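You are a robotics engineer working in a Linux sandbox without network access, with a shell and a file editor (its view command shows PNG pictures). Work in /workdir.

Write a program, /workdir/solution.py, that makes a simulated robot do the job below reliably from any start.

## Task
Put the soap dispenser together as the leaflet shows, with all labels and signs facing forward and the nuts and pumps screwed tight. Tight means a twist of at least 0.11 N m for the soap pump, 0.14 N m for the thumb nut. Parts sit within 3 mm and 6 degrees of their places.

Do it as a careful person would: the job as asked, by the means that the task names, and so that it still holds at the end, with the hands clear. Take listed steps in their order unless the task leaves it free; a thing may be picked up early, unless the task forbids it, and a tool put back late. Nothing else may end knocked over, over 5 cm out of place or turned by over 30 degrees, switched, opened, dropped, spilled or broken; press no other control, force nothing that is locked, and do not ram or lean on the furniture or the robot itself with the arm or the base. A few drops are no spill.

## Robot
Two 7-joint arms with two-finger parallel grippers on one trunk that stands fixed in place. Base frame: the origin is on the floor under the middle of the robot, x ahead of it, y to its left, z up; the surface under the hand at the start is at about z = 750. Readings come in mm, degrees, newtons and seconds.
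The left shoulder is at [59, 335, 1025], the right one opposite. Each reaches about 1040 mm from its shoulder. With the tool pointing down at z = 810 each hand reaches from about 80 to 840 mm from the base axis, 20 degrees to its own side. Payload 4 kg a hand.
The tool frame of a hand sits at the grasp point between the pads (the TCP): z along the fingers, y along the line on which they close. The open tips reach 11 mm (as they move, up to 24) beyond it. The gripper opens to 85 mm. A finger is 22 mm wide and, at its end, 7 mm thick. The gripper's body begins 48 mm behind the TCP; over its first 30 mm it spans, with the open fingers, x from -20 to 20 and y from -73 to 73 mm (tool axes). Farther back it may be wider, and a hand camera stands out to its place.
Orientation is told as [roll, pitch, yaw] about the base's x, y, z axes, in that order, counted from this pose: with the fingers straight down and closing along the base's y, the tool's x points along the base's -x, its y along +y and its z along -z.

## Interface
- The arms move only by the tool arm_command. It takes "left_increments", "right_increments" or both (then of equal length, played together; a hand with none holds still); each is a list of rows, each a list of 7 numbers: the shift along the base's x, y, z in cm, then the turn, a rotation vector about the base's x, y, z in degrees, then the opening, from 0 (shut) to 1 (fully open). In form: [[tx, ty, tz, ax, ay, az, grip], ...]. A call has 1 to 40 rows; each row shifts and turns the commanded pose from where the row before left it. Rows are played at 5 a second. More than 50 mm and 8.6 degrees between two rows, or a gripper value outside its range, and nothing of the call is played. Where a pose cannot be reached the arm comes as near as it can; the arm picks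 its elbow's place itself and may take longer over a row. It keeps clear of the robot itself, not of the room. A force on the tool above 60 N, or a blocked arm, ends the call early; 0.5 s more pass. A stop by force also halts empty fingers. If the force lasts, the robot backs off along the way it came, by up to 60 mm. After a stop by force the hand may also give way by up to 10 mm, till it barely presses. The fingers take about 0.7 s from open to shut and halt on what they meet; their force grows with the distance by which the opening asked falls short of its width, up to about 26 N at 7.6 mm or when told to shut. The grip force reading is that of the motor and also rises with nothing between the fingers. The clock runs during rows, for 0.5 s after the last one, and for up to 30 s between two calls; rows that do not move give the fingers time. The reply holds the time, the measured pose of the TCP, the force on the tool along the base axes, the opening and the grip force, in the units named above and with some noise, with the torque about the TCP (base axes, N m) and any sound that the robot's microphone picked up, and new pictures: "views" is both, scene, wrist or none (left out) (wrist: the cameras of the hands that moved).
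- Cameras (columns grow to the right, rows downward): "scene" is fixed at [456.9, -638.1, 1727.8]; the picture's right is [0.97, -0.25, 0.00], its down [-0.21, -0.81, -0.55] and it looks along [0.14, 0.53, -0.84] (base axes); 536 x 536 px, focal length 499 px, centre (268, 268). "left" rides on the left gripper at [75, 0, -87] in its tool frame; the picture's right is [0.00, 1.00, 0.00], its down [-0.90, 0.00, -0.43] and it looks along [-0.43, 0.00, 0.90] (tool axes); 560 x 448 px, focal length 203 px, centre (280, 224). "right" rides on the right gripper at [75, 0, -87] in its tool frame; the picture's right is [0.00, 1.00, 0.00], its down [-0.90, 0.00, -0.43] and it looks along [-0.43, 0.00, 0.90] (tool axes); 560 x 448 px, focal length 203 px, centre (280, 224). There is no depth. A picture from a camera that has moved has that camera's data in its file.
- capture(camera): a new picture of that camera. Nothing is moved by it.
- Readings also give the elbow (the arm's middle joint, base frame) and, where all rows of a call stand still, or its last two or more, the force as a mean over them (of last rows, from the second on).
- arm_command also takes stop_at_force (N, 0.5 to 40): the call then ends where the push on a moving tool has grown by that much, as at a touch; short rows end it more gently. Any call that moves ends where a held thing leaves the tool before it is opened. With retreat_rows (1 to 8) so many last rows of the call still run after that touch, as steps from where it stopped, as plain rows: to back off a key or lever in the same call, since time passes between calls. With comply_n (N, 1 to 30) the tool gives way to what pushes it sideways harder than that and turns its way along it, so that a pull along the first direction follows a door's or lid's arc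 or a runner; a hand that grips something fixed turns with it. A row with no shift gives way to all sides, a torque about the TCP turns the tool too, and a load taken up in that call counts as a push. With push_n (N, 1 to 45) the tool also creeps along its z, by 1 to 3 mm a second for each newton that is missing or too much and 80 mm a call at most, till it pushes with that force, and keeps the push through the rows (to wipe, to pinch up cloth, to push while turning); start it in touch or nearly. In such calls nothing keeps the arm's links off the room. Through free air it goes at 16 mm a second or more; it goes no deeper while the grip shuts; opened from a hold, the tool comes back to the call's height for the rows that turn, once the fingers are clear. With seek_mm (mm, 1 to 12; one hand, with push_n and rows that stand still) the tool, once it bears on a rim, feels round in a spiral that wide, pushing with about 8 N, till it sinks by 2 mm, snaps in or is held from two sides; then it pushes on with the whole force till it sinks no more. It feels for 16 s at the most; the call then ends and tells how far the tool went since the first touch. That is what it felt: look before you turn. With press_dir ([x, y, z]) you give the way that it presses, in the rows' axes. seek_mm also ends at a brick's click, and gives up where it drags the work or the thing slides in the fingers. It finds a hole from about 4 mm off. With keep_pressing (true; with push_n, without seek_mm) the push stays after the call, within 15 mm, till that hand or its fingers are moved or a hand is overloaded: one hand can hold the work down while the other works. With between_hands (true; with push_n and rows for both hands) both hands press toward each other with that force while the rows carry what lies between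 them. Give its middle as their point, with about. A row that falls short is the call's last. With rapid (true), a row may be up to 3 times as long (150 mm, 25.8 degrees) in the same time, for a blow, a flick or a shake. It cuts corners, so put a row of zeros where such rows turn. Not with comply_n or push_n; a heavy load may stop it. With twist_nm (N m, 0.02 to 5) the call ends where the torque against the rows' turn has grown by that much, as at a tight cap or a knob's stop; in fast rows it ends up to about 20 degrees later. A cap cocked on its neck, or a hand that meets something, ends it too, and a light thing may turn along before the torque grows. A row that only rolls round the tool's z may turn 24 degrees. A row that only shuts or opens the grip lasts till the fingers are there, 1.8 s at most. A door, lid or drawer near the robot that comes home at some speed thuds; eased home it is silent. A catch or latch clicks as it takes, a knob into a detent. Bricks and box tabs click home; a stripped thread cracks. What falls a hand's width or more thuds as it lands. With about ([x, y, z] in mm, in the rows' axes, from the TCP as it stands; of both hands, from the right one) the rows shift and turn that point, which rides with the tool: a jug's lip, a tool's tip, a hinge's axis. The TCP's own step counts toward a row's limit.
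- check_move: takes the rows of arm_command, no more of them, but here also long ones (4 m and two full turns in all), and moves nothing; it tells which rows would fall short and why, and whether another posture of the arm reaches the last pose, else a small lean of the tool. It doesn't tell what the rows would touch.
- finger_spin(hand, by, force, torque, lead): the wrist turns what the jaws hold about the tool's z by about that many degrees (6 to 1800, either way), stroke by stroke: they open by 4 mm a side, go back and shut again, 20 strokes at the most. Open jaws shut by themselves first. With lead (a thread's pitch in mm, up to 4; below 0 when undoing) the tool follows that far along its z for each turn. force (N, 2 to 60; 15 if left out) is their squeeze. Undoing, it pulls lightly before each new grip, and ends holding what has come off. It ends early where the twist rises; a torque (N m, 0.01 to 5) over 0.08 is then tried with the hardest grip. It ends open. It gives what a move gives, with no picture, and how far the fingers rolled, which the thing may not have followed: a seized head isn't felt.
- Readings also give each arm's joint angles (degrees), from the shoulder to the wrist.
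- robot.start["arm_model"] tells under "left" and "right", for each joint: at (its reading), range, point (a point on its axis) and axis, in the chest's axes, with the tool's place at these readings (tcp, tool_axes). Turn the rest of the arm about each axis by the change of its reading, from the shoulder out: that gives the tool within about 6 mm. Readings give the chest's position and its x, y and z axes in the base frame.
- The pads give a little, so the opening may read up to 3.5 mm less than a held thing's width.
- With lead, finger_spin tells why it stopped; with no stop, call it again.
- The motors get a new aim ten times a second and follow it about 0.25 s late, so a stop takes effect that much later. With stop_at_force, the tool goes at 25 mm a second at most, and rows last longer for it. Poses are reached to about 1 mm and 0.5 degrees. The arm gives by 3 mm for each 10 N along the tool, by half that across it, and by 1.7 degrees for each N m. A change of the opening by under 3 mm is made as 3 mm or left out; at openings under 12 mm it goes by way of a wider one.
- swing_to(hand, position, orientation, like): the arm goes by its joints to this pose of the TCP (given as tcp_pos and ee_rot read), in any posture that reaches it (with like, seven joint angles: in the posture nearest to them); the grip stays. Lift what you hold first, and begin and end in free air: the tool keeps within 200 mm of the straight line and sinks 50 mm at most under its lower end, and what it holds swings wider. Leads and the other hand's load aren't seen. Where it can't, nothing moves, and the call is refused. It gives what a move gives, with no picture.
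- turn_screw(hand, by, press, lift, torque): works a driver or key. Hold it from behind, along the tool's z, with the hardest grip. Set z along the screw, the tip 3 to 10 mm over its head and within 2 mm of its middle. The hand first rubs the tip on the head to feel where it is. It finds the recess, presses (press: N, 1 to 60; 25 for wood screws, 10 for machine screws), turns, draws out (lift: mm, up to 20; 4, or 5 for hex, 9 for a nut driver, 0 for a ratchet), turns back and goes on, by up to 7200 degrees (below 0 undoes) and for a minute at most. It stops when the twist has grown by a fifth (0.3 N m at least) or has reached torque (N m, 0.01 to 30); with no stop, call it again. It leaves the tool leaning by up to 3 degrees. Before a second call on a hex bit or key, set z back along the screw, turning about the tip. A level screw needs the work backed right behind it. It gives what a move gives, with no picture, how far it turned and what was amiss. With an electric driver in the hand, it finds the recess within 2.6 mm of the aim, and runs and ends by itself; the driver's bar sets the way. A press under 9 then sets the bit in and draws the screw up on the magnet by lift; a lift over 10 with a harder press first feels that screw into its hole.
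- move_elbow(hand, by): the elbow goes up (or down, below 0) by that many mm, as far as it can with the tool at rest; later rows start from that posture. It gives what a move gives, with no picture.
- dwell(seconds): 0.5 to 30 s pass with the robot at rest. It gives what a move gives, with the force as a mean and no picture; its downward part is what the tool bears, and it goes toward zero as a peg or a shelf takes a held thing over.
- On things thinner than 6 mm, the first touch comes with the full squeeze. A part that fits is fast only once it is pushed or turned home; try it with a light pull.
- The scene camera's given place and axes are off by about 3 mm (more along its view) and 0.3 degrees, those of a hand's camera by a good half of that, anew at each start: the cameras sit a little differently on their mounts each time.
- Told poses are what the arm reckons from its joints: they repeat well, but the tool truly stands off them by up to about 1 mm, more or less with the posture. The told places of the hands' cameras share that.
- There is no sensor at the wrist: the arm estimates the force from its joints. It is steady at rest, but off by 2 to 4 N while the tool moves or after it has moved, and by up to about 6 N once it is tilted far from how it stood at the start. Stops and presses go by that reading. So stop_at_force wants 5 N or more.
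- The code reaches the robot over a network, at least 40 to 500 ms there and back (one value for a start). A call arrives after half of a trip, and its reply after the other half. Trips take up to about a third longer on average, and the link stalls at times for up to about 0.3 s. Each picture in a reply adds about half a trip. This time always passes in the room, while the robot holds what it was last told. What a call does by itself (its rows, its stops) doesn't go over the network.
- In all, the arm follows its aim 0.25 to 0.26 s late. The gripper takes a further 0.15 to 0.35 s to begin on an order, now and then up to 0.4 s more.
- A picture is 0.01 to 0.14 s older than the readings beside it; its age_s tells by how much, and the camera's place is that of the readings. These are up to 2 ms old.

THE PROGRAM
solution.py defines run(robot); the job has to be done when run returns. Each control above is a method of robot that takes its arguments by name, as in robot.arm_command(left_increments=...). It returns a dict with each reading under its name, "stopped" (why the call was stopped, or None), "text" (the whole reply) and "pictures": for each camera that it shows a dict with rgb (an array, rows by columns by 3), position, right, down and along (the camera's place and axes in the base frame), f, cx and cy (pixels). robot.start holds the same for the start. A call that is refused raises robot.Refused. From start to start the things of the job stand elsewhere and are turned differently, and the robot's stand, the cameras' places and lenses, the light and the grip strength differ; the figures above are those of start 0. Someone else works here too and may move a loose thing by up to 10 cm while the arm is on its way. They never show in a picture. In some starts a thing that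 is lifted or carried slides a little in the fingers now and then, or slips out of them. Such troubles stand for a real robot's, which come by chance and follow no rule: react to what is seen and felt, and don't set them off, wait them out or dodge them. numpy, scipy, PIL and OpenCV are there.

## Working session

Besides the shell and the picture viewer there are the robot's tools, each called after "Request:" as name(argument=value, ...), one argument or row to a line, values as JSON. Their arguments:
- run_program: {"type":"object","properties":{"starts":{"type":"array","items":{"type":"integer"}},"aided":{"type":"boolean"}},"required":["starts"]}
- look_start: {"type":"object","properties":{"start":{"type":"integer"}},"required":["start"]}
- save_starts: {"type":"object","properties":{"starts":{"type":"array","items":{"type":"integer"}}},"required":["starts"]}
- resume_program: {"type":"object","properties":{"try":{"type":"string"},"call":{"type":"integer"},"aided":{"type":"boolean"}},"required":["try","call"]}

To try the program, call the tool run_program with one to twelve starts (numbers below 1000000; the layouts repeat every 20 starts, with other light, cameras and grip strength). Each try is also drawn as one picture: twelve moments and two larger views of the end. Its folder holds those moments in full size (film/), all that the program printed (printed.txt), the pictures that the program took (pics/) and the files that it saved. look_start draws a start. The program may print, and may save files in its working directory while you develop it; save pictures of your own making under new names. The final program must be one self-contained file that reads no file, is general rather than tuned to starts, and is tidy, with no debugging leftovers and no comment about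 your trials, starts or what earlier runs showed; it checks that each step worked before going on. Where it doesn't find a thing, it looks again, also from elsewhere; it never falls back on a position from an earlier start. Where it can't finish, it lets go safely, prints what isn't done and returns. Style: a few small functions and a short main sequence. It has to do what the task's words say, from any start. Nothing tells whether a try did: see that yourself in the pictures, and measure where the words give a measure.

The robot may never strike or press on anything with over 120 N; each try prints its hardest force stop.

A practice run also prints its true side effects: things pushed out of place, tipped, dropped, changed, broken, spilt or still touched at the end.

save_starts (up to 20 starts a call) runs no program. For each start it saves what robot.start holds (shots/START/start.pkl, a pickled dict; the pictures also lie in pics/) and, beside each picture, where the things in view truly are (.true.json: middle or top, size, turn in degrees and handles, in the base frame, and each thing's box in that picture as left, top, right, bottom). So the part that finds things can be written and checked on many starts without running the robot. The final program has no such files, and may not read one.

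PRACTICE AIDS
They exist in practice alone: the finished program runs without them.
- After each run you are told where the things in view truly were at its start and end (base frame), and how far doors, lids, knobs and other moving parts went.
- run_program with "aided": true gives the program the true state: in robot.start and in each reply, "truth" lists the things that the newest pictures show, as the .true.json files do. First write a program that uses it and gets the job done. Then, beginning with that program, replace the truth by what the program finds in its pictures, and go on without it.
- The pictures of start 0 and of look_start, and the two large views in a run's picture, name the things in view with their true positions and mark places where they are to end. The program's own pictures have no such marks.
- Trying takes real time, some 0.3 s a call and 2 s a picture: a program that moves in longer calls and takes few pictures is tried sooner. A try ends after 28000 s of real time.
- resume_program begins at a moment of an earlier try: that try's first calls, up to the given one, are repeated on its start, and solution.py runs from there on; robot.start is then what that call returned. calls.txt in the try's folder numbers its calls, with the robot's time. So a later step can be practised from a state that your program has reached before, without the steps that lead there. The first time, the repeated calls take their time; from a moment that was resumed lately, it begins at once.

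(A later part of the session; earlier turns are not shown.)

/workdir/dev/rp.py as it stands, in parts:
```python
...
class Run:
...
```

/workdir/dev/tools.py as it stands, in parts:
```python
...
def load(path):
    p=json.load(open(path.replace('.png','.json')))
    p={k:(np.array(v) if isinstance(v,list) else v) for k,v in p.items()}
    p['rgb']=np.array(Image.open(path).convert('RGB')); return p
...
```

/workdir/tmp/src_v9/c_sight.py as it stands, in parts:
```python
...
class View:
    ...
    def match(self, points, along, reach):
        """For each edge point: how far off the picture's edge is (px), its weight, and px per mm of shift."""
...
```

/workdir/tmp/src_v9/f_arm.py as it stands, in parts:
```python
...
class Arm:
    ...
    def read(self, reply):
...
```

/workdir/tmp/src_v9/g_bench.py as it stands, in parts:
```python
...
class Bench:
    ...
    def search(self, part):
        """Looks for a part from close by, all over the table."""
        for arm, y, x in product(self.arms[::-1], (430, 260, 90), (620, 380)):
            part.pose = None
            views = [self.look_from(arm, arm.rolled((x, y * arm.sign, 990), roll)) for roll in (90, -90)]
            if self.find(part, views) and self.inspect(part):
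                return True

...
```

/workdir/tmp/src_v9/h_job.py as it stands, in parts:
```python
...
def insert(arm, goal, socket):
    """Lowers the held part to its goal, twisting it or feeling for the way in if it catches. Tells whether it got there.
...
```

View /workdir/runs/061_start107/film.png

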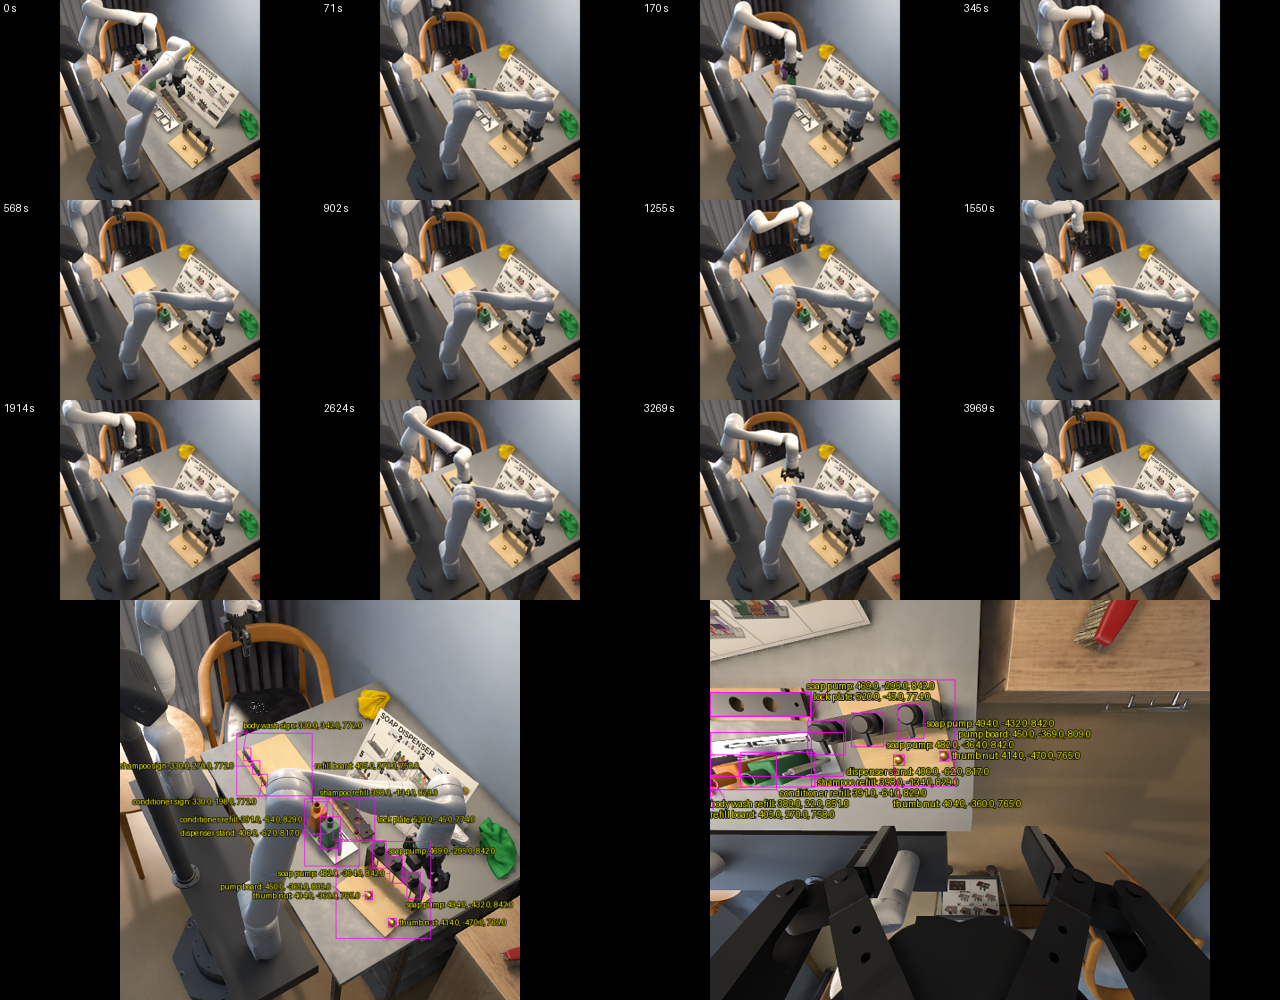

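```bash
cd /workdir && cat src/c_sight.py src/d_find.py
```

```text
# ---------------------------------------------------------------- seeing

MOUNT = frame((75, 0, -87)) @ spin(90) @ frame(turn=(-25.45, 0, 0))
CORNER, CELLS = np.array([160, -620]), (200, 310)


class View:
    """One picture of a hand camera."""

    def __init__(self, arm, picture):
        self.arm, self.tool, self.fingers, self.load = arm, arm.tool, hand_shape(round(arm.gap, 1)), []
        self.focal, self.centre = picture["f"], np.array([picture["cx"], picture["cy"]]) - 0.5
        self.rgb = picture["rgb"].astype(np.float32) / 255
        self.light = cv2.GaussianBlur(self.rgb ** 2.2, (0, 0), 0.5)

    @property
    def camera(self):
        return self.tool @ self.arm.mount

    @cached_property
    def clear(self):
        """The pixels that do not show the gripper."""
        rows, columns = self.rgb.shape[:2]
        rays = (grid(np.arange(2, rows, 4), np.arange(2, columns, 4))[:, ::-1] - self.centre) / self.focal
        hidden = self.fingers.hides(MOUNT[:3, 3], apply(MOUNT, 300 * np.c_[rays, np.ones(len(rays))]), 4)
        return cv2.resize(np.float32(~hidden).reshape(len(range(2, rows, 4)), -1), (columns, rows))

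    @cached_property
    def hsv(self):
        """Hue, saturation and brightness, with the table taken as white."""
        return cv2.cvtColor(cv2.GaussianBlur(self.rgb, (0, 0), 0.6) / self.arm.white, cv2.COLOR_RGB2HSV)

    @lru_cache(maxsize=12)
    def tints(self, *colours):
        """How well each pixel suits each of some colours, from 0 to 1."""
        margins = [np.minimum(self.hsv - low, high - self.hsv) / np.float32((4, 0.1, 0.1)) for low, high in np.float32(colours)]
        return np.clip(np.dstack([margin.min(2) for margin in margins]) + 0.5, 0, 1)

    def from_above(self, image, z):
        """A map of the table, right for whatever lies at the given height."""
        lens = np.array([[self.focal, 0, self.centre[0]], [0, self.focal, self.centre[1]], [0, 0, 1]])
        plane = np.array([[0, 2, CORNER[0] - 1], [2, 0, CORNER[1] - 1], [0, 0, z], [0, 0, 1]])
        return cv2.warpPerspective(image, lens @ inv(self.camera)[:3] @ plane, (2 * CELLS[1], 2 * CELLS[0]),
                                   flags=cv2.WARP_INVERSE_MAP | cv2.INTER_LINEAR)

    def pixels(self, points):
        local = apply(inv(self.camera), points)
        return self.centre + self.focal * local[..., :2] / np.maximum(local[..., 2:], 1)

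    def sees(self, points, others, fingers=True):
        """Which points lie in the picture, clear of the fingers and of the other (shape, pose) pairs."""
        seen = (abs(self.pixels(points) - self.centre) < self.centre - 4).all(1)
        seen[seen] = exposed(self.camera[:3, 3], points[seen], [(self.fingers, self.tool)] * fingers + self.load + others)
        return seen

    def probe(self, image, points, others):
        """The values of an image at those points that can be seen."""
        column, row = np.round(self.pixels(points[self.sees(points, others)])).astype(int).T
        return image[row, column]

    def contour(self, shape, pose, others, fingers=True):
        """The visible edge points of a shape and the edges' directions, in the base frame."""
        points, along = shape.outline(apply(inv(pose), self.camera[:3, 3]))
        points, along = apply(pose, points), along @ pose[:3, :3].T
        seen = self.sees(points, others, fingers)
        return points[seen], along[seen]

    def match(self, points, along, reach):
        """For each edge point: how far off the picture's edge is (px), its weight, and px per mm of shift."""
        pixels = self.pixels(points)
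        tangent = unit(self.pixels(points + 0.1 * along) - pixels)
        normal = tangent[:, ::-1] * (1, -1)
        offsets = np.arange(-reach - 1, reach + 1.1, 0.5)
        probes = pixels[:, None] + offsets[:, None] * normal[:, None]
        profile = sum(sample(self.light, probes + side * tangent[:, None], cv2.INTER_CUBIC) for side in (-1, 0, 1)) / 3
        slope = norm(profile[:, 2:] - profile[:, :-2], axis=2) / np.maximum(profile.mean((1, 2)), 0.004)[:, None] ** 0.77
        peaks = (slope[:, 1:-1] >= slope[:, 2:]) & (slope[:, 1:-1] >= slope[:, :-2])
        merit = peaks * np.minimum(slope[:, 1:-1], 0.45) * np.exp(-1.4 * (offsets[2:-2] / reach) ** 2)
        best = merit.argmax(1)
        before, top, after = (slope[np.arange(len(best)), best + k] for k in range(3))
        miss = offsets[best + 2] + np.clip(0.25 * (before - after) / np.minimum(before - 2 * top + after, -1e-6), -0.5, 0.5)
        gain = np.stack([((self.pixels(points + 0.1 * axis) - pixels) * normal).sum(1) for axis in np.eye(3)], 1) * 10
        return miss, np.clip(top / 0.18 - 0.3, 0, 1) * (merit.max(1) > 0), gain


def exposed(eye, points, others):
    """Which points are not hidden from an eye by any of some (shape, pose) pairs."""
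    seen, points = np.ones(len(points), bool), points + 2.5 * unit(eye - points)
    for shape, pose in others:
        back = inv(pose)
        seen[seen] = ~shape.hides(apply(back, eye), apply(back, points[seen]), 0.8)
    return seen


def sample(image, pixels, mode=cv2.INTER_LINEAR):
    return cv2.remap(image, pixels.astype(np.float32), None, mode)


def leverage(points, gain, pivot):
    """How the edge offsets change with a shift (mm) along and a turn (degrees) about the axes of a pivot."""
    return np.c_[gain @ pivot[:3, :3], np.radians(np.cross(points - pivot[:3, 3], gain) @ pivot[:3, :3])]


def solve(rows, miss, weight, reach, drift, sway):
    """One robust least-squares step, held back towards the first guess by its sway."""
    step = np.zeros(len(sway))
    for _ in range(5):
        weighted = rows.T * weight / (1 + (4 * (miss - rows @ step) / reach) ** 2)
        step = np.linalg.solve(weighted @ rows + np.diag(1 / np.square(sway)), weighted @ miss - drift / np.square(sway))
    return step


def fit(shape, pose, views, others, pivot, sway):
    """Pulls a shape onto the pictures' edges. Returns the share of its edges that are met, and its pose."""
    drift = np.zeros(6)
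    for reaches in (5, 4), (3, 2), (1.5, 1.5):
        contours, change = [(view, *view.contour(shape, pose, others)) for view in views], frame()
        for reach in reaches:
            found = [(apply(change, points), *view.match(apply(change, points), along, reach))
                     for view, points, along in contours if len(points) > 3]
            if not found:
                return 0, pose
            points, miss, weight, gain = map(np.concatenate, zip(*found))
            step = solve(leverage(points, gain, pivot), miss, weight, reach, drift, sway)
            motion = pivot @ frame(step[:3], step[3:]) @ inv(pivot)
            pose, change, drift = motion @ pose, motion @ change, drift + step
    return (weight * np.exp(-miss ** 2)).sum() / (len(miss) + 5), pose


def calibrate(arm, things, views, others):
    """Finds how a camera sits on its hand, from things that lie flat on the table and at last from the finger pads too."""
    poses, sway = [thing.pose for thing in things], np.r_[2, 2, 2, 0.25, 0.25, 0.25, [9, 9, 0.3, 0.05, 0.05, 9] * len(things)]
    drift = np.zeros(len(sway))
    for reach in (6, 5, 4, 3, 2, 2, 1.5, 1.5, 1.5):
        found = []
        for view, k in product(views, range(len(things) + (reach < 4))):
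            body = (things[k].shape, poses[k], others(things[k])) if k < len(things) else (view.fingers, view.tool, [], False)
            points, along = view.contour(*body)
            if len(points) > 3:
                miss, weight, gain = view.match(points, along, reach)
                own = np.kron(np.arange(len(things)) == k, leverage(points, gain, body[1]))
                found.append((np.c_[-leverage(points, gain, view.camera), own], miss, weight))
        step = solve(*map(np.concatenate, zip(*found)), reach, drift, sway)
        arm.mount, *poses = (pose @ frame(*motion) for pose, motion in zip([arm.mount, *poses], step.reshape(-1, 2, 3)))
        drift += step


# ---------------------------------------------------------------- finding

def evidence(views, colour, z):
    """A map in 4 mm cells of what the views agree on at one height: a colour, or else edges as complex squares."""
    total, count = 0, 0.7
    for view in views:
        layer = view.from_above(view.tints(colour)[..., 0] if colour else np.log(view.light[..., 1] + 0.01), z)
        if not colour:
            across, along = np.gradient(layer)
            layer = (across + 1j * along) ** 2 / (across ** 2 + along ** 2 + 0.004)
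        clear = cv2.erode(view.from_above(view.clear, z), np.ones((3, 3))) > 0.99
        total, count = total + clear * layer, count + np.float32(clear)
    return np.pad(gaussian_filter(total / count, 1.2 if colour else 1.6).reshape(CELLS[0], 2, -1, 2).mean((1, 3)), 64)


def template(thing, rest):
    """What a resting thing should show, as (point, colour, weight): its edges, its colour inside and none around."""
    points, along = thing.shape.outline(apply(inv(rest), (0, -50, 500)))
    points, heading = apply(rest, points), along @ rest[:3, :3].T @ (1, -1j, 0)
    spread = shuffled(np.unique(np.c_[points // 5, abs(heading.real) > 0.7], axis=0, return_index=True)[1])
    chosen = np.r_[spread[abs(heading[spread].real) > 0.7][:80], spread[abs(heading[spread].imag) > 0.45][:60]]
    terms = [(points[k], None, -(heading[k] / abs(heading[k])) ** 2 / len(chosen)) for k in chosen]
    if thing.colour:
        for points, weight in (thing.core, 1), (thing.halo, -1.15):
            points = [point for point in apply(rest, points) if point[2] > 0]
            terms += [(point, thing.colour, weight / len(points)) for point in points]
    return terms


def sweep(thing, rest, yaws, views):
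    """Tries a resting thing all over the table, or around where it was, and yields its likeliest poses."""
    scores, layer = np.zeros((len(yaws), *CELLS), np.float32), lru_cache(None)(partial(evidence, views))
    cells = CORNER + 4 * np.indices(CELLS).transpose(1, 2, 0)
    if thing.loose:
        scores[:, np.min([norm(cells - shoulder[:2], axis=2) for shoulder in SHOULDERS.values()], 0) > 770] = -np.inf
    if thing.pose is not None:
        scores[:, norm(cells - thing.pose[:2, 3], axis=2) > 170] = -np.inf
    for point, colour, weight in template(thing, rest):
        for score, turn in zip(scores, np.exp(1j * np.radians(yaws))):
            cell = complex(*point[:2]) * turn / 4 + 64 + 64j
            window = layer(colour, TABLE + round(point[2] / 6) * 6)[round(cell.real):, round(cell.imag):]
            score += (window[:CELLS[0], :CELLS[1]] * (weight if colour else complex(weight / turn ** 2))).real
    for _ in range(thing.tries):
        k, i, j = np.unravel_index(scores.argmax(), scores.shape)
        yield frame((*cells[i, j], TABLE)) @ spin(yaws[k]) @ rest
        scores[abs(wrap(np.array(yaws) - yaws[k])) < 25, max(i - 4, 0):i + 5, max(j - 4, 0):j + 5] = -np.inf


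def contrast(part, pose, views, others):
    """From 0 to 1, how much more of its colour shows on a part than on the table around it. A pale shade counts less."""
    low, high = part.colour
    inside, outside, core = [[(0, 0)]], [[(0, 0)] * 20], apply(pose, part.core)
    for view in views:
        eye, tints = view.camera[:3, 3], view.tints(part.colour, ((low[0], 0.7 * low[1], low[2]), high))
        rays = apply(pose, part.halo) - eye
        behind = eye + rays * (TABLE - eye[2]) / np.minimum(rays[:, 2:], -1)
        inside.append(view.probe(tints, core, others))
        outside.append(view.probe(tints, behind, [*others, (part.shape, pose)]))
    return np.clip((np.concatenate(inside).mean(0) - np.concatenate(outside).mean(0) - (0, 0.25)).max() / 0.6, 0, 1)


def judge(thing, guess, views, others, coloured=True):
    """Fits a thing near a guess in each of its stances. Returns the quality and the pose of the best."""
    options = []
    for start, sway, favour in thing.stances(guess):
        share, pose = fit(thing.shape, start, views, others, frame(apply(start, thing.middle)), sway)
        inside = thing.loose and any((shape.distance(apply(inv(at) @ pose, thing.core)) < 0).mean() > 0.25 for shape, at in others)
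        tint = contrast(thing, pose, views, others) if thing.colour and coloured else 1
        options.append((0 if inside else (share + favour) * tint, pose))
    return best(options)


def marking(part, pose, views, others):
    """From -1 to 1, whether a part's label, text or hole shows where it should; 0 if that side is out of sight."""
    votes, weights, others = [0], [0.3], [*others, (part.shape, pose)]
    for view in views:
        sight = apply(inv(pose), view.camera[:3, 3]) - part.mark.mean(0)
        mark, plain = (view.probe(view.rgb, apply(pose, points), others).min(1) for points in (part.mark, part.plain))
        if min(len(mark), len(plain)) > 3:
            votes.append(np.clip(np.log((mark.mean() + 0.02) / (np.median(plain) + 0.02)) / part.boldness - 1, -1, 1))
            weights.append(max(sight @ part.facing / norm(sight) - 0.3, 0) * (300 / norm(sight)) ** 2)
    return np.average(votes, weights=weights)
```

```bash
cd /workdir && cat dev/off.py | head -50; python3 - <<'E'
import sys; sys.path.insert(0,'/workdir/dev')
from reg import *
R=Run('061_start107')
for n,l in R.looks.items():
    if 146<n<226:
        t=[t for t in l['truth'] if t['name']=='body wash refill']
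        if t: print(n,l['side'],l['tool'][:3,3].round(),t[0]['centre'],t[0]['yaw'],t[0]['tilt'],t[0].get('size'))
E
```

```text
"""offline helpers: exec the sources, load data"""
import sys,pickle,types,glob,json
import numpy as np, cv2
from PIL import Image
np.set_printoptions(precision=2,suppress=True,linewidth=170)
def source(parts,ns):
    for p in parts: exec(compile(open(glob.glob(f'/workdir/src/{p}_*.py')[0]).read(),p,'exec'),ns)
def mont(ims,cols,out='/workdir/tmp/a.png'):
    w=max(i.shape[1] for i in ims);h=max(i.shape[0] for i in ims)
    M=np.zeros((h*((len(ims)+cols-1)//cols),w*cols,3),np.uint8)
    for k,i in enumerate(ims): M[h*(k//cols):h*(k//cols)+i.shape[0],w*(k%cols):w*(k%cols)+i.shape[1]]=i
    Image.fromarray(M).save(out)
def crop(v,pts,size=340,pad=8,g=.8,dots=True,extra=None,label=None):
    uv=v.pixels(pts); lo,hi=uv.min(0)-pad,uv.max(0)+pad; c=(lo+hi)/2; size=np.broadcast_to(size,2); s=(size/(hi-lo)).min()
    M=np.array([[-s,0,size[0]/2+c[0]*s],[0,-s,size[1]/2+c[1]*s]])
    im=(255*np.clip(cv2.warpAffine(v.rgb,M,tuple(int(x) for x in size),flags=cv2.INTER_CUBIC),0,1)**g).astype(np.uint8)
    for P,col in ((uv if dots else [],(255,0,0)),([] if extra is None else v.pixels(extra),(0,255,255))):
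        for p in P: cv2.circle(im,tuple(((M[:,:2]@p+M[:,2])*16).astype(int).tolist()),14,col,-1,cv2.LINE_AA,4)
    if label: cv2.putText(im,label,(2,13),0,.45,(255,255,0))
    return im
class Start:
    def __init__(s,n,ns,tags=None,cal=True):
        Rot=ns['Rotation']; s.n=n; log=pickle.load(open(f'/workdir/data/{n}.pkl','rb')); s.views=[]; s.arms={}; seen={}
        for tag,r in log:
            for t in r.get('truth',[]):
                if not any(k==t['name'] and np.linalg.norm(np.subtract(u['centre'],t['centre']))<15 for (k,_),u in seen.items()): seen[t['name'],len(seen)]=t
            for side,p in r['pictures'].items():
                if side=='scene': continue
                tool=ns['frame'](r[side+'_tcp_pos'],Rot.from_euler('xyz',r[side+'_ee_rot'],degrees=True).as_rotvec(degrees=True))@ns['frame'](turn=(0,180,0))
                a=s.arms.setdefault(side,types.SimpleNamespace(side=side,mount=ns['frame']((75,0,-87),Rot.from_euler('xyz',[-25.45,0,90],degrees=True).as_rotvec(degrees=True))))
                a.tool,a.gap=tool,r[side+'_finger_gap']
                if tags is None or tag in tags:
                    v=ns['View'](a,p); v.tag=tag; v.gap=a.gap; s.views.append(v)
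        s.truth=list(seen.values())
        for h,a in s.arms.items():
            tab=ns['grid'](ns['steps'](330,600,10),ns['steps'](-200,150,10),[750]); V=s.v('survey',h)
            if V: a.white=np.median(np.concatenate([ns['sample'](v.rgb,v.pixels(tab[v.sees(tab,[])])[None])[0] for v in V]),0)
        try:
            M=pickle.load(open('/workdir/tmp/mounts.pkl','rb'))[n]; s.cal={h:m[0] for h,m in M.items()}; s.stand={h:m[1] for h,m in M.items()}
            if cal:
                for h,a in s.arms.items(): a.mount=s.cal[h]
        except FileNotFoundError: pass
    def t(s,name): return [t for t in s.truth if name in t['name']]
    def v(s,tag,side=None): return [v for v in s.views if v.tag in tag.split() and side in(None,v.arm.side)]
def dims(build,D,items,ns,free=None,sig=2.,reach=1.5,rounds=2):
    """items: (view,pose,others,fingers); build(D,view)->shape. Returns updated D."""
    D=dict(D); free=free or list(D); apply=ns['apply']; inv=np.linalg.inv; D0=dict(D)
    for _ in range(rounds):
        R=[];M=[];W=[]; cache={}
        for v,pose,others,fingers in items:
150 left [ 450.  120. 1060.] [389.0, 22.0, 851.0] 108.0 0 [48.0, 48.0, 135.0]
152 left [ 540.  260. 1060.] [389.0, 22.0, 851.0] 108.0 0 [48.0, 48.0, 135.0]
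154 left [ 451.  329. 1059.] [389.0, 22.0, 851.0] 108.0 0 [48.0, 48.0, 135.0]
158 right [ 450. -120. 1061.] [389.0, 22.0, 851.0] 108.0 0 [48.0, 48.0, 135.0]
160 right [ 540. -260. 1062.] [389.0, 22.0, 851.0] 108.0 0 [48.0, 48.0, 135.0]
162 right [ 450. -330. 1061.] [389.0, 22.0, 851.0] 108.0 0 [48.0, 48.0, 135.0]
164 right [ 620. -430.  991.] [389.0, 22.0, 851.0] 108.0 0 [48.0, 48.0, 135.0]
166 right [ 620. -430.  992.] [389.0, 22.0, 851.0] 108.0 0 [48.0, 48.0, 135.0]
168 right [ 379. -431.  990.] [389.0, 22.0, 851.0] 108.0 0 [48.0, 48.0, 135.0]
170 right [ 378. -432.  990.] [389.0, 22.0, 851.0] 108.0 0 [48.0, 48.0, 135.0]
172 right [ 620. -260.  990.] [389.0, 22.0, 851.0] 108.0 0 [48.0, 48.0, 135.0]
174 right [ 621. -260.  991.] [389.0, 22.0, 851.0] 108.0 0 [48.0, 48.0, 135.0]
176 right [ 381. -260.  991.] [389.0, 22.0, 851.0] 108.0 0 [48.0, 48.0, 135.0]
178 right [ 382. -260.  992.] [389.0, 22.0, 851.0] 108.0 0 [48.0, 48.0, 135.0]
180 right [618. -89. 989.] [389.0, 22.0, 851.0] 108.0 0 [48.0, 48.0, 135.0]
182 right [621. -89. 991.] [389.0, 22.0, 851.0] 108.0 0 [48.0, 48.0, 135.0]
184 right [382. -89. 991.] [389.0, 22.0, 851.0] 108.0 0 [48.0, 48.0, 135.0]
186 right [380. -91. 990.] [389.0, 22.0, 851.0] 108.0 0 [48.0, 48.0, 135.0]
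190 left [620. 431. 989.] [389.0, 22.0, 851.0] 108.0 0 [48.0, 48.0, 135.0]
192 left [620. 431. 989.] [389.0, 22.0, 851.0] 108.0 0 [48.0, 48.0, 135.0]
194 left [379. 432. 989.] [389.0, 22.0, 851.0] 108.0 0 [48.0, 48.0, 135.0]
196 left [379. 429. 991.] [389.0, 22.0, 851.0] 108.0 0 [48.0, 48.0, 135.0]
198 left [618. 259. 991.] [389.0, 22.0, 851.0] 108.0 0 [48.0, 48.0, 135.0]
200 left [621. 261. 992.] [389.0, 22.0, 851.0] 108.0 0 [48.0, 48.0, 135.0]
202 left [381. 260. 991.] [389.0, 22.0, 851.0] 108.0 0 [48.0, 48.0, 135.0]
204 left [380. 260. 991.] [389.0, 22.0, 851.0] 108.0 0 [48.0, 48.0, 135.0]
206 left [421.  54. 975.] [389.0, 22.0, 851.0] 108.0 0 [48.0, 48.0, 135.0]
208 left [324.  -8. 974.] [389.0, 22.0, 851.0] 108.0 0 [48.0, 48.0, 135.0]
210 left [419. -44. 975.] [389.0, 22.0, 851.0] 108.0 0 [48.0, 48.0, 135.0]
212 left [620.  89. 990.] [389.0, 22.0, 851.0] 108.0 0 [48.0, 48.0, 135.0]
214 left [620.  89. 990.] [389.0, 22.0, 851.0] 108.0 0 [48.0, 48.0, 135.0]
216 left [381.  90. 989.] [389.0, 22.0, 851.0] 108.0 0 [48.0, 48.0, 135.0]
218 left [381.  91. 989.] [389.0, 22.0, 851.0] 108.0 0 [48.0, 48.0, 135.0]
220 left [420.  55. 974.] [389.0, 22.0, 851.0] 108.0 0 [48.0, 48.0, 135.0]
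222 left [326. -10. 974.] [389.0, 22.0, 851.0] 108.0 0 [48.0, 48.0, 135.0]
224 left [418. -44. 974.] [389.0, 22.0, 851.0] 108.0 0 [48.0, 48.0, 135.0]
```

```bash
cd /workdir && cat > tmp/s1.py <<'E'
import pickle,glob,re,sys,numpy as np
for f in sorted(sum([glob.glob(f'runs/{p}_*') for p in sys.argv[1:]],[])):
    try: d=pickle.load(open(f+'/looks.pkl','rb')); L=open(f+'/debug.txt').read().split('\n')
    except Exception: continue
    ok='complete' in open(f+'/printed.txt').read()
    for i,line in enumerate(L):
        if 'TROUBLE it slipped' in line:
            n=int(line[1:].split()[0]); name=[re.match(r'.*picked (.*?) [lr] -?\d',x)[1] for x in L[:i] if ' picked ' in x][-1]
            pos=re.search(r'let go \w ([-\d.,]+)',' '.join(L[i:i+3])); pos=np.array(eval(pos[1])) if pos else np.zeros(3)
            key='soap pump' if 'pump' in name else 'thumb nut' if 'nut' in name else name
            before={tuple(t['centre']) for l in d['looks'] if l['n']<n for t in l['truth'] if t['name']==key}
            T=[t for l in d['looks'] if n<l['n']<n+20 for t in l['truth'] if t['name']==key and all(np.linalg.norm(np.subtract(t['centre'],b))>4 for b in before)]
            t=T[0] if T else None
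            print(f[5:],n,name,'from',pos.round(),'->',t and (t['centre'],t['tilt'],'moved %.0f'%np.linalg.norm(np.subtract(t['centre'],pos)[:2])),'OK' if ok else 'FAIL')
E
python3 tmp/s1.py 03? 04? 05? 061; ls dev; cat dev/drop.py
```

```text
034_start11 272 lock plate from [320. -63. 933.] -> ([253.0, 10.0, 762.0], 174, 'moved 99') FAIL
041_start13 104 shampoo refill from [594. 400. 922.] -> None FAIL
041_start6 128 shampoo refill from [0. 0. 0.] -> ([665.0, 169.0, 774.0], 90, 'moved 686') OK
042_start13 147 body wash refill from [ 586.   30. 1085.] -> ([667.0, 330.0, 780.0], 97, 'moved 311') OK
042_start43 104 shampoo refill from [495. 298. 920.] -> None OK
042_start43 249 lock plate from [392. -77. 926.] -> ([390.0, -77.0, 872.0], 0, 'moved 2') OK
043_start54 219 left thumb nut from [ 454. -228.  977.] -> None FAIL
043_start54 975 shampoo sign from [488. 220. 953.] -> ([421.0, 222.0, 752.0], 90, 'moved 67') FAIL
043_start70 290 left thumb nut from [ 393. -480.  942.] -> ([385.0, -494.0, 765.0], 0, 'moved 16') OK
047_start1 56 shampoo refill from [ 508.   24. 1083.] -> ([510.0, 24.0, 829.0], 0, 'moved 2') FAIL
047_start1 229 left thumb nut from [ 452. -282.  976.] -> ([453.0, -259.0, 769.0], 180, 'moved 23') FAIL
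047_start1 443 shampoo sign from [460.  43. 984.] -> ([436.0, 79.0, 757.0], 100, 'moved 43') FAIL
047_start1 499 conditioner sign from [455.  42. 986.] -> ([484.0, 45.0, 759.0], 90, 'moved 29') FAIL
047_start1 690 body wash sign from [511. -45. 941.] -> ([541.0, -59.0, 752.0], 90, 'moved 33') FAIL
047_start2 269 right thumb nut from [ 465. -186.  982.] -> ([528.0, -119.0, 769.0], 90, 'moved 92') FAIL
047_start2 398 conditioner pump from [ 502. -349. 1074.] -> ([176.0, -334.0, 761.0], 81, 'moved 326') FAIL
047_start2 560 body wash pump from [ 497. -282. 1075.] -> ([294.0, -376.0, 13.0], 90, 'moved 223') FAIL
047_start2 718 shampoo sign from [380. 321. 984.] -> ([383.0, 308.0, 768.0], 90, 'moved 13') FAIL
047_start2 830 conditioner sign from [366.  -2. 984.] -> ([383.0, 45.0, 783.0], 164, 'moved 50') FAIL
047_start2 1005 body wash sign from [387. 248. 984.] -> ([380.0, 249.0, 772.0], 0, 'moved 7') FAIL
047_start3 192 left thumb nut from [ 427. -138.  976.] -> ([438.0, -168.0, 757.0], 0, 'moved 31') FAIL
047_start3 282 shampoo pump from [ 502. -266. 1075.] -> ([525.0, 18.0, 766.0], 91, 'moved 285') FAIL
047_start3 324 conditioner pump from [ 419. -152. 1074.] -> ([397.0, -144.0, 888.0], 90, 'moved 24') FAIL
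047_start3 486 body wash pump from [ 389. -213. 1074.] -> ([385.0, -271.0, 771.0], 97, 'moved 58') FAIL
047_start3 541 shampoo sign from [380.  13. 939.] -> ([385.0, 10.0, 776.0], 0, 'moved 6') FAIL
047_start3 594 conditioner sign from [341. -45. 946.] -> ([346.0, -50.0, 776.0], 0, 'moved 7') FAIL
047_start3 640 body wash sign from [387. 220. 985.] -> ([377.0, 220.0, 772.0], 19, 'moved 10') FAIL
047_start4 313 conditioner pump from [ 450.    7. 1075.] -> ([478.0, -15.0, 786.0], 105, 'moved 36') FAIL
047_start4 415 body wash pump from [ 417.  -16. 1074.] -> ([409.0, -9.0, 871.0], 14, 'moved 11') FAIL
047_start4 547 shampoo sign from [431. 371. 985.] -> ([498.0, 380.0, 760.0], 90, 'moved 68') FAIL
047_start4 660 conditioner sign from [430. 299. 985.] -> ([445.0, 301.0, 765.0], 110, 'moved 15') FAIL
047_start4 771 body wash sign from [410. 343. 991.] -> ([339.0, 296.0, 752.0], 90, 'moved 85') FAIL
047_start5 165 lock plate from [370. -49. 952.] -> ([371.0, -48.0, 754.0], 0, 'moved 1') FAIL
047_start5 207 left thumb nut from [ 479. -116.  979.] -> ([478.0, -115.0, 904.0], 0, 'moved 1') FAIL
047_start5 401 right thumb nut from [ 464. -304.  976.] -> ([462.0, -302.0, 765.0], 0, 'moved 3') FAIL
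047_start5 611 shampoo pump from [ 504. -178. 1074.] -> ([512.0, -296.0, 771.0], 90, 'moved 119') FAIL
047_start5 689 body wash pump from [ 514. -274. 1075.] -> ([310.0, -408.0, 763.0], 90, 'moved 245') FAIL
047_start5 814 shampoo sign from [405. 106. 983.] -> ([384.0, 265.0, 776.0], 90, 'moved 160') FAIL
047_start5 990 conditioner sign from [420. 157. 982.] -> ([419.0, 126.0, 759.0], 98, 'moved 31') FAIL
047_start5 1102 body wash sign from [430. 203. 986.] -> ([433.0, 199.0, 772.0], 19, 'moved 5') FAIL
047_start7 185 lock plate from [334. -70. 972.] -> ([324.0, -70.0, 754.0], 0, 'moved 11') FAIL
047_start7 227 left thumb nut from [ 403. -312.  976.] -> ([403.0, -311.0, 765.0], 0, 'moved 1') FAIL
047_start7 347 conditioner pump from [ 475. -322. 1074.] -> ([233.0, -451.0, 763.0], 90, 'moved 274') FAIL
047_start7 545 body wash pump from [ 438. -192. 1074.] -> ([447.0, -233.0, 822.0], 180, 'moved 42') FAIL
047_start7 717 shampoo sign from [426. -42. 987.] -> ([445.0, -52.0, 781.0], 164, 'moved 21') FAIL
047_start7 948 conditioner sign from [374.  98. 986.] -> ([436.0, 78.0, 764.0], 90, 'moved 66') FAIL
047_start7 1069 body wash sign from [336. 271. 984.] -> ([290.0, 257.0, 752.0], 90, 'moved 48') FAIL
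048_start10 330 shampoo pump from [ 484. -363. 1075.] -> ([242.0, -456.0, 763.0], 90, 'moved 260') FAIL
048_start10 396 conditioner pump from [ 403.  -97. 1075.] -> ([394.0, -98.0, 861.0], 0, 'moved 9') FAIL
048_start10 437 body wash pump from [ 407. -165. 1041.] -> ([396.0, -167.0, 861.0], 0, 'moved 11') FAIL
048_start10 488 shampoo sign from [342. -29. 946.] -> ([359.0, -28.0, 775.0], 64, 'moved 17') FAIL
048_start10 594 conditioner sign from [349. -58. 984.] -> ([175.0, -159.0, 2.0], 90, 'moved 201') FAIL
048_start10 800 body wash sign from [380. 148. 985.] -> ([383.0, 149.0, 772.0], 19, 'moved 3') FAIL
048_start11 257 shampoo pump from [ 441. -376. 1074.] -> ([458.0, -269.0, 771.0], 90, 'moved 108') FAIL
048_start11 372 conditioner pump from [ 340.  -87. 1045.] -> ([335.0, -81.0, 861.0], 0, 'moved 8') FAIL
048_start11 410 body wash pump from [ 372. -215. 1075.] -> ([137.0, -299.0, 755.0], 90, 'moved 250') FAIL
048_start11 573 shampoo sign from [352.   3. 963.] -> ([359.0, -3.0, 776.0], 0, 'moved 9') FAIL
048_start11 628 conditioner sign from [300. -44. 974.] -> ([305.0, -50.0, 776.0], 0, 'moved 7') FAIL
048_start11 685 body wash sign from [336. 148. 957.] -> ([333.0, 148.0, 772.0], 19, 'moved 3') FAIL
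048_start12 291 right thumb nut from [ 303. -381.  981.] -> ([305.0, -371.0, 765.0], 0, 'moved 10') FAIL
048_start12 414 body wash pump from [ 375. -128. 1074.] -> ([449.0, -114.0, 770.0], 91, 'moved 75') FAIL
048_start12 488 shampoo sign from [370.  52. 985.] -> ([518.0, 31.0, 760.0], 90, 'moved 150') FAIL
048_start12 584 conditioner sign from [403. -36. 983.] -> ([379.0, -39.0, 776.0], 0, 'moved 24') FAIL
048_start12 663 body wash sign from [336. 198. 984.] -> ([327.0, 197.0, 772.0], 19, 'moved 9') FAIL
048_start14 168 lock plate from [460. -83. 972.] -> ([441.0, -99.0, 761.0], 18, 'moved 25') FAIL
048_start14 381 body wash pump from [ 571. -223. 1073.] -> ([535.0, -159.0, 768.0], 96, 'moved 73') FAIL
048_start14 477 shampoo sign from [444.  96. 983.] -> ([487.0, 65.0, 752.0], 90, 'moved 53') FAIL
048_start14 609 conditioner sign from [464.  -5. 982.] -> ([353.0, -259.0, 752.0], 90, 'moved 277') FAIL
048_start14 691 body wash sign from [497. -52. 982.] -> ([779.0, -360.0, 752.0], 90, 'moved 418') FAIL
048_start8 218 left thumb nut from [ 462. -231.  979.] -> ([465.0, -237.0, 765.0], 0, 'moved 7') FAIL
048_start8 314 shampoo pump from [ 454. -110. 1074.] -> ([659.0, 43.0, 763.0], 90, 'moved 256') FAIL
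048_start8 378 conditioner pump from [ 468. -154. 1074.] -> ([474.0, -171.0, 769.0], 96, 'moved 18') FAIL
048_start8 447 body wash pump from [ 426.   39. 1031.] -> ([434.0, 39.0, 861.0], 0, 'moved 8') FAIL
048_start8 495 shampoo sign from [485.   3. 987.] -> ([557.0, 24.0, 759.0], 96, 'moved 75') FAIL
048_start8 636 conditioner sign from [494. -21. 984.] -> ([488.0, -22.0, 776.0], 0, 'moved 6') FAIL
048_start8 682 body wash sign from [430. 272. 984.] -> ([460.0, 237.0, 760.0], 90, 'moved 46') FAIL
048_start9 221 lock plate from [ 608. -147.  972.] -> ([590.0, -148.0, 761.0], 5, 'moved 18') FAIL
048_start9 309 right thumb nut from [ 449. -414.  902.] -> ([367.0, -388.0, 761.0], 86, 'moved 86') FAIL
048_start9 403 shampoo pump from [ 478. -206. 1074.] -> ([563.0, -175.0, 766.0], 94, 'moved 90') FAIL
048_start9 467 conditioner pump from [ 482. -124. 1073.] -> ([733.0, -250.0, 763.0], 90, 'moved 281') FAIL
048_start9 531 body wash pump from [ 557. -249. 1073.] -> ([551.0, -282.0, 764.0], 74, 'moved 34') FAIL
048_start9 562 body wash pump from [ 540. -316.  849.] -> ([553.0, -265.0, 760.0], 82, 'moved 53') FAIL
048_start9 662 shampoo sign from [ 491. -196.  940.] -> ([483.0, -190.0, 776.0], 13, 'moved 10') FAIL
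048_start9 796 conditioner sign from [476.  81. 985.] -> ([576.0, 138.0, 760.0], 90, 'moved 115') FAIL
048_start9 861 conditioner sign from [574. 188. 977.] -> ([591.0, 162.0, 760.0], 90, 'moved 31') FAIL
048_start9 954 body wash sign from [483. 207. 986.] -> ([742.0, 340.0, 752.0], 90, 'moved 291') FAIL
049_start82 162 body wash refill from [ 488.  310. 1084.] -> ([494.0, 340.0, 825.0], 0, 'moved 31') OK
049_start82 197 body wash refill from [ 473.  240. 1082.] -> ([480.0, 273.0, 825.0], 0, 'moved 34') OK
049_start82 780 shampoo sign from [381. 320. 887.] -> None OK
049_start89 160 body wash refill from [ 615.  170. 1084.] -> None OK
049_start90 258 right thumb nut from [ 512. -280.  894.] -> ([507.0, -279.0, 757.0], 0, 'moved 5') FAIL
050_start90 273 right thumb nut from [ 511. -275.  894.] -> ([524.0, -198.0, 761.0], 86, 'moved 78') OK
053_start102 139 conditioner refill from [494. 399. 956.] -> ([504.0, 565.0, 24.0], 90, 'moved 167') FAIL
053_start92 987 body wash sign from [338. 168. 985.] -> ([396.0, 320.0, 760.0], 90, 'moved 162') OK
058_start101 420 right thumb nut from [ 584. -525.  983.] -> ([610.0, -505.0, 889.0], 0, 'moved 33') FAIL
061_start105 315 right thumb nut from [ 484. -242.  935.] -> ([473.0, -174.0, 769.0], 0, 'moved 69') OK
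061_start107 146 body wash refill from [ 385.    5. 1083.] -> ([389.0, 22.0, 851.0], 0, 'moved 17') FAIL
base.py
collect.py
debug.py
drop.py
drops.py
ed.py
exp1.py
exp2.py
exp3.py
exp4.py
exp5.py
fit0.py
mkresume.py
noroom.py
off.py
offset.py
plans.py
refind.py
reg.py
rp.py
seg.sh
stop.py
sum.sh
tools.py
topmap.py

# ================================================================ DROP EXPERIMENT
_D = dict(done=set(), left=None, rng=None)
_play = Arm.play
def _dropping(arm, rows, **options):
    _D['rng'] = rng = _D['rng'] or np.random.default_rng(int(abs(arm.robot.start['left_tcp_pos'][0] * 10)) + _SEED)
    part = arm.part
    if part and part.name not in _D['done'] and arm.lowest(arm.tool)[2] > 900 and len(rows) > 4:
        if rng.random() > _RATE[type(part).__name__]: _D['done'].add(part.name)
        elif rng.random() < 0.8 or options:
            _D['done'].add(part.name)
            _play(arm, rows[:rng.integers(1, min(len(rows), 12 if options else 40))], **options)
            _log('DROP', part.name, _p(part.pose))
            part.pose, arm.part = None, None
            arm.opening = min(arm.gap + 8, 85); _play(arm, [STILL] * 6); arm.opening = 0
            raise Trouble('it slipped out of the fingers')
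    return _play(arm, rows, **options)
Arm.play = _dropping
_SEED, _RATE = 0, dict(Bottle=0.15, Plate=0.3, Nut=0.4, Pump=0.8, Sign=1)
Nut.finished = Pump.finished = lambda p: p.in_place()
def assemble(bench):
    return [part for part in bench.parts if not persist(bench, part.name, partial(advance, bench, part))]
```

```bash
cd /workdir && cat src/a_geometry.py
```

```text
"""Assembles the soap dispenser. Lengths are in mm, angles in degrees, poses are 4 x 4 matrices."""
from collections import namedtuple
from contextlib import suppress
from functools import cached_property, lru_cache, partial
from itertools import product

import cv2
import numpy as np
from numpy.linalg import inv, norm
from scipy.ndimage import gaussian_filter
from scipy.spatial import ConvexHull
from scipy.spatial.transform import Rotation

TABLE = 750
UP = np.array([0.0, 0.0, 1.0])
SHOULDERS = {"left": np.array([59, 335, 1025]), "right": np.array([59, -335, 1025])}


class Trouble(Exception):
    """A step did not work out."""


class Blocked(Trouble):
    """The arm did not get to where it was sent."""


# ---------------------------------------------------------------- geometry

def frame(shift=(0, 0, 0), turn=(0, 0, 0)):
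    pose = np.eye(4)
    pose[:3, :3] = Rotation.from_rotvec(turn, degrees=True).as_matrix()
    pose[:3, 3] = shift
    return pose


def apply(pose, points):
    return np.asarray(points, float) @ pose[:3, :3].T + pose[:3, 3]


def moved(pose, shift=(0, 0, 0), turn=(0, 0, 0)):
    """The pose shifted, and turned about its own origin, in the base's axes."""
    return frame(pose[:3, 3] + shift, turn) @ frame(-pose[:3, 3]) @ pose


def between(start, end):
    """The shift and the turn that take one pose to another."""
    return end[:3, 3] - start[:3, 3], Rotation.from_matrix(end[:3, :3] @ start[:3, :3].T).as_rotvec(degrees=True)


def spin(angle):
    return frame(turn=(0, 0, angle))


def lifted(pose, height):
    return frame(height * UP) @ pose


def backed(tool, distance):
    return tool @ frame((0, 0, -distance))


def tipping(start, end):
    """The smallest turn that takes one direction to another."""
    axis = np.cross(start, end)
    return unit(axis) * np.degrees(np.arctan2(norm(axis), start @ end))


def levelled(pose, pivot):
    """The pose tipped about one of its points until one of its axes is upright."""
    axis, pivot = pose[:3, abs(pose[2, :3]).argmax()], apply(pose, pivot)
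    return frame(pivot, tipping(axis * np.sign(axis[2]), UP)) @ frame(-pivot) @ pose


def apart(one, other, point=(0, 0, 0)):
    """How far a point lies apart in two poses, and by what angle they differ."""
    return norm(apply(one, point) - apply(other, point)), norm(between(one, other)[1])


def unit(vectors):
    return vectors / np.maximum(norm(vectors, axis=-1, keepdims=True), 1e-9)


def wrap(angle):
    return (angle + 180) % 360 - 180


def steps(low, high, step):
    return np.linspace(low, high, int(abs(high - low) / step + 0.99) + 1)


def grid(*axes):
    return np.stack(np.meshgrid(*axes, indexing="ij"), -1).reshape(-1, len(axes))


def best(options):
    return max(options, key=lambda option: option[0], default=(0, None))


def shuffled(values):
    return np.random.default_rng(0).permutation(values)


class Shape:
    """Solids, which block sight and fingers, and the edges that show in a picture."""

    def __init__(self):
        self.boxes, self.rods = np.zeros((0, 6)), np.zeros((0, 5))
        self.edges, self.cloud = np.zeros((0, 10)), np.zeros((0, 3))

    def edge(self, points, along, fillet, outward):
        """A rounded edge is listed once for each side on which it can be the outline."""
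        for radius in {fillet, -fillet}:
            columns = np.broadcast_arrays(points, along, outward)
            self.edges = np.r_[self.edges, np.column_stack([*columns, np.full(len(points), radius)])]

    def line(self, start, end, fillet=0, outward=(0, 0, 0)):
        span = np.subtract(end, start)
        count = int(norm(span) / 3) + 1
        self.edge(start + np.outer(np.arange(count) + 0.5, span / count), unit(span), fillet, outward)

    def ring(self, x, y, z, radius, fillet=0):
        angles = steps(0, 2 * np.pi, min(0.5, 2.5 / radius))[1:]
        out = np.c_[np.cos(angles), np.sin(angles), 0 * angles]
        self.edge((x, y, z - fillet) + out * (radius - fillet), np.cross(UP, out), fillet, unit(out + UP) * (fillet > 0))

    def socket(self, x, y, low, high, half_x, half_y, chamfer):
        """Four walls round an opening with a lead-in."""
        for z, out in ((low, 0), (high - 1.5 * chamfer, 0), (high, chamfer), (high, 3.5), (low, 3.5)):
            for k, u, v in ((k, half_x + out, half_y + out) for k in (-1, 1)):
                self.line((x - u + 1, y + k * v, z), (x + u - 1, y + k * v, z))
                self.line((x + k * u, y - v + 1, z), (x + k * u, y + v - 1, z))
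        for k in (-1, 1):
            self.box(x + k * (half_x + 2.3), y, low - 2, high, 1.2, half_y + 3.5, drawn=False)
            self.box(x, y + k * (half_y + 2.3), low - 2, high, half_x + 3.5, 1.2, drawn=False)

    def box(self, x, y, low, high, half_x, half_y, fillet=0, drawn=True):
        middle, half = np.array([x, y, (low + high) / 2]), np.array([half_x, half_y, (high - low) / 2])
        self.boxes = np.r_[self.boxes, [[*middle, *(half - 0.3 * fillet)]]]
        points = grid(*(steps(-h, h, 5) for h in half))
        self.cloud = np.r_[self.cloud, middle + points[(abs(points) > half - 0.01).any(1)]]
        for axis, u, v in product(range(3 * drawn), (-1, 1), (-1, 1)):
            out, span = np.roll([0, u, v], axis), np.eye(3)[axis] * (half - fillet - 0.5)
            corner = middle + out * (half - fillet)
            self.line(corner - span, corner + span, fillet, unit(out) * (fillet > 0))

    def rod(self, x, y, low, high, radius, fillet=0, rims=True):
        self.rods = np.r_[self.rods, [[x, y, (low + high) / 2, radius - 0.3 * fillet, (high - low) / 2 - 0.3 * fillet]]]
        r, angle, z = grid(steps(radius, radius / 3, 5), steps(0, 6.2, min(1, 3 / radius)), steps(low, high, 4)).T
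        self.cloud = np.r_[self.cloud, np.c_[x + r * np.cos(angle), y + r * np.sin(angle), z]]
        self.line((x, y, low + 0.5), (x, y, high - 0.5 - fillet), radius)
        if rims:
            self.ring(x, y, low, radius)
            self.ring(x, y, high, radius, fillet)

    @cached_property
    def corners(self):
        return self.cloud[ConvexHull(self.cloud).vertices]

    def distance(self, points):
        """How far each point lies outside the solids; below zero inside them."""
        boxes = (abs(points[:, None] - self.boxes[:, :3]) - self.boxes[:, 3:]).max(2)
        sides = norm(points[:, None, :2] - self.rods[:, :2], axis=2) - self.rods[:, 3]
        return np.c_[boxes, np.maximum(sides, abs(points[:, 2:] - self.rods[:, 2]) - self.rods[:, 4])].min(1)

    def meets(self, pose, points, margin, way=-UP):
        """Those points that the shape, grown by the margin, would meet on a straight way to a pose."""
        back = inv(pose)
        return points[self.hides(apply(back, pose[:3, 3] + 1e5 * way), apply(back, points), margin)]

    def outline(self, eye):
        """Points on the edges that face an eye, and the edges' directions there."""
        points, along, outward, radius = np.split(self.edges, [3, 6, 9], 1)
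        normal = unit(np.cross(along, points - eye)) * np.sign(radius)
        points = points + normal * abs(radius)
        shown = (normal * outward).sum(1) >= 0.69 * norm(outward, axis=1)
        shown[shown] = ~self.hides(eye, points[shown], -0.3)
        return points[shown], along[shown]

    def hides(self, eye, points, margin):
        """Which points lie behind a solid, grown by the margin, as seen from an eye."""
        rays = (points - eye + 1e-6)[:, None]
        middle, half = (self.boxes[:, :3] - eye) / rays, (self.boxes[:, 3:] + margin) / abs(rays)
        enter, leave = (middle - half).max(2), (middle + half).min(2)
        hidden = ((enter < leave) & (enter < 1) & (leave > 0)).any(1)
        axis, flat = self.rods[:, :2] - eye[:2], (rays[..., :2] ** 2).sum(2)
        middle = rays[:, 0, :2] @ axis.T / flat
        half = np.sqrt(np.maximum(middle ** 2 - ((axis ** 2).sum(1) - (self.rods[:, 3] + margin) ** 2) / flat, 0))
        level, thick = (self.rods[:, 2] - eye[2]) / rays[..., 2], (self.rods[:, 4] + margin) / abs(rays[..., 2])
        enter, leave = np.maximum(middle - half, level - thick), np.minimum(middle + half, level + thick)
        return hidden | ((enter < leave) & (enter < 1) & (leave > 0)).any(1)
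```

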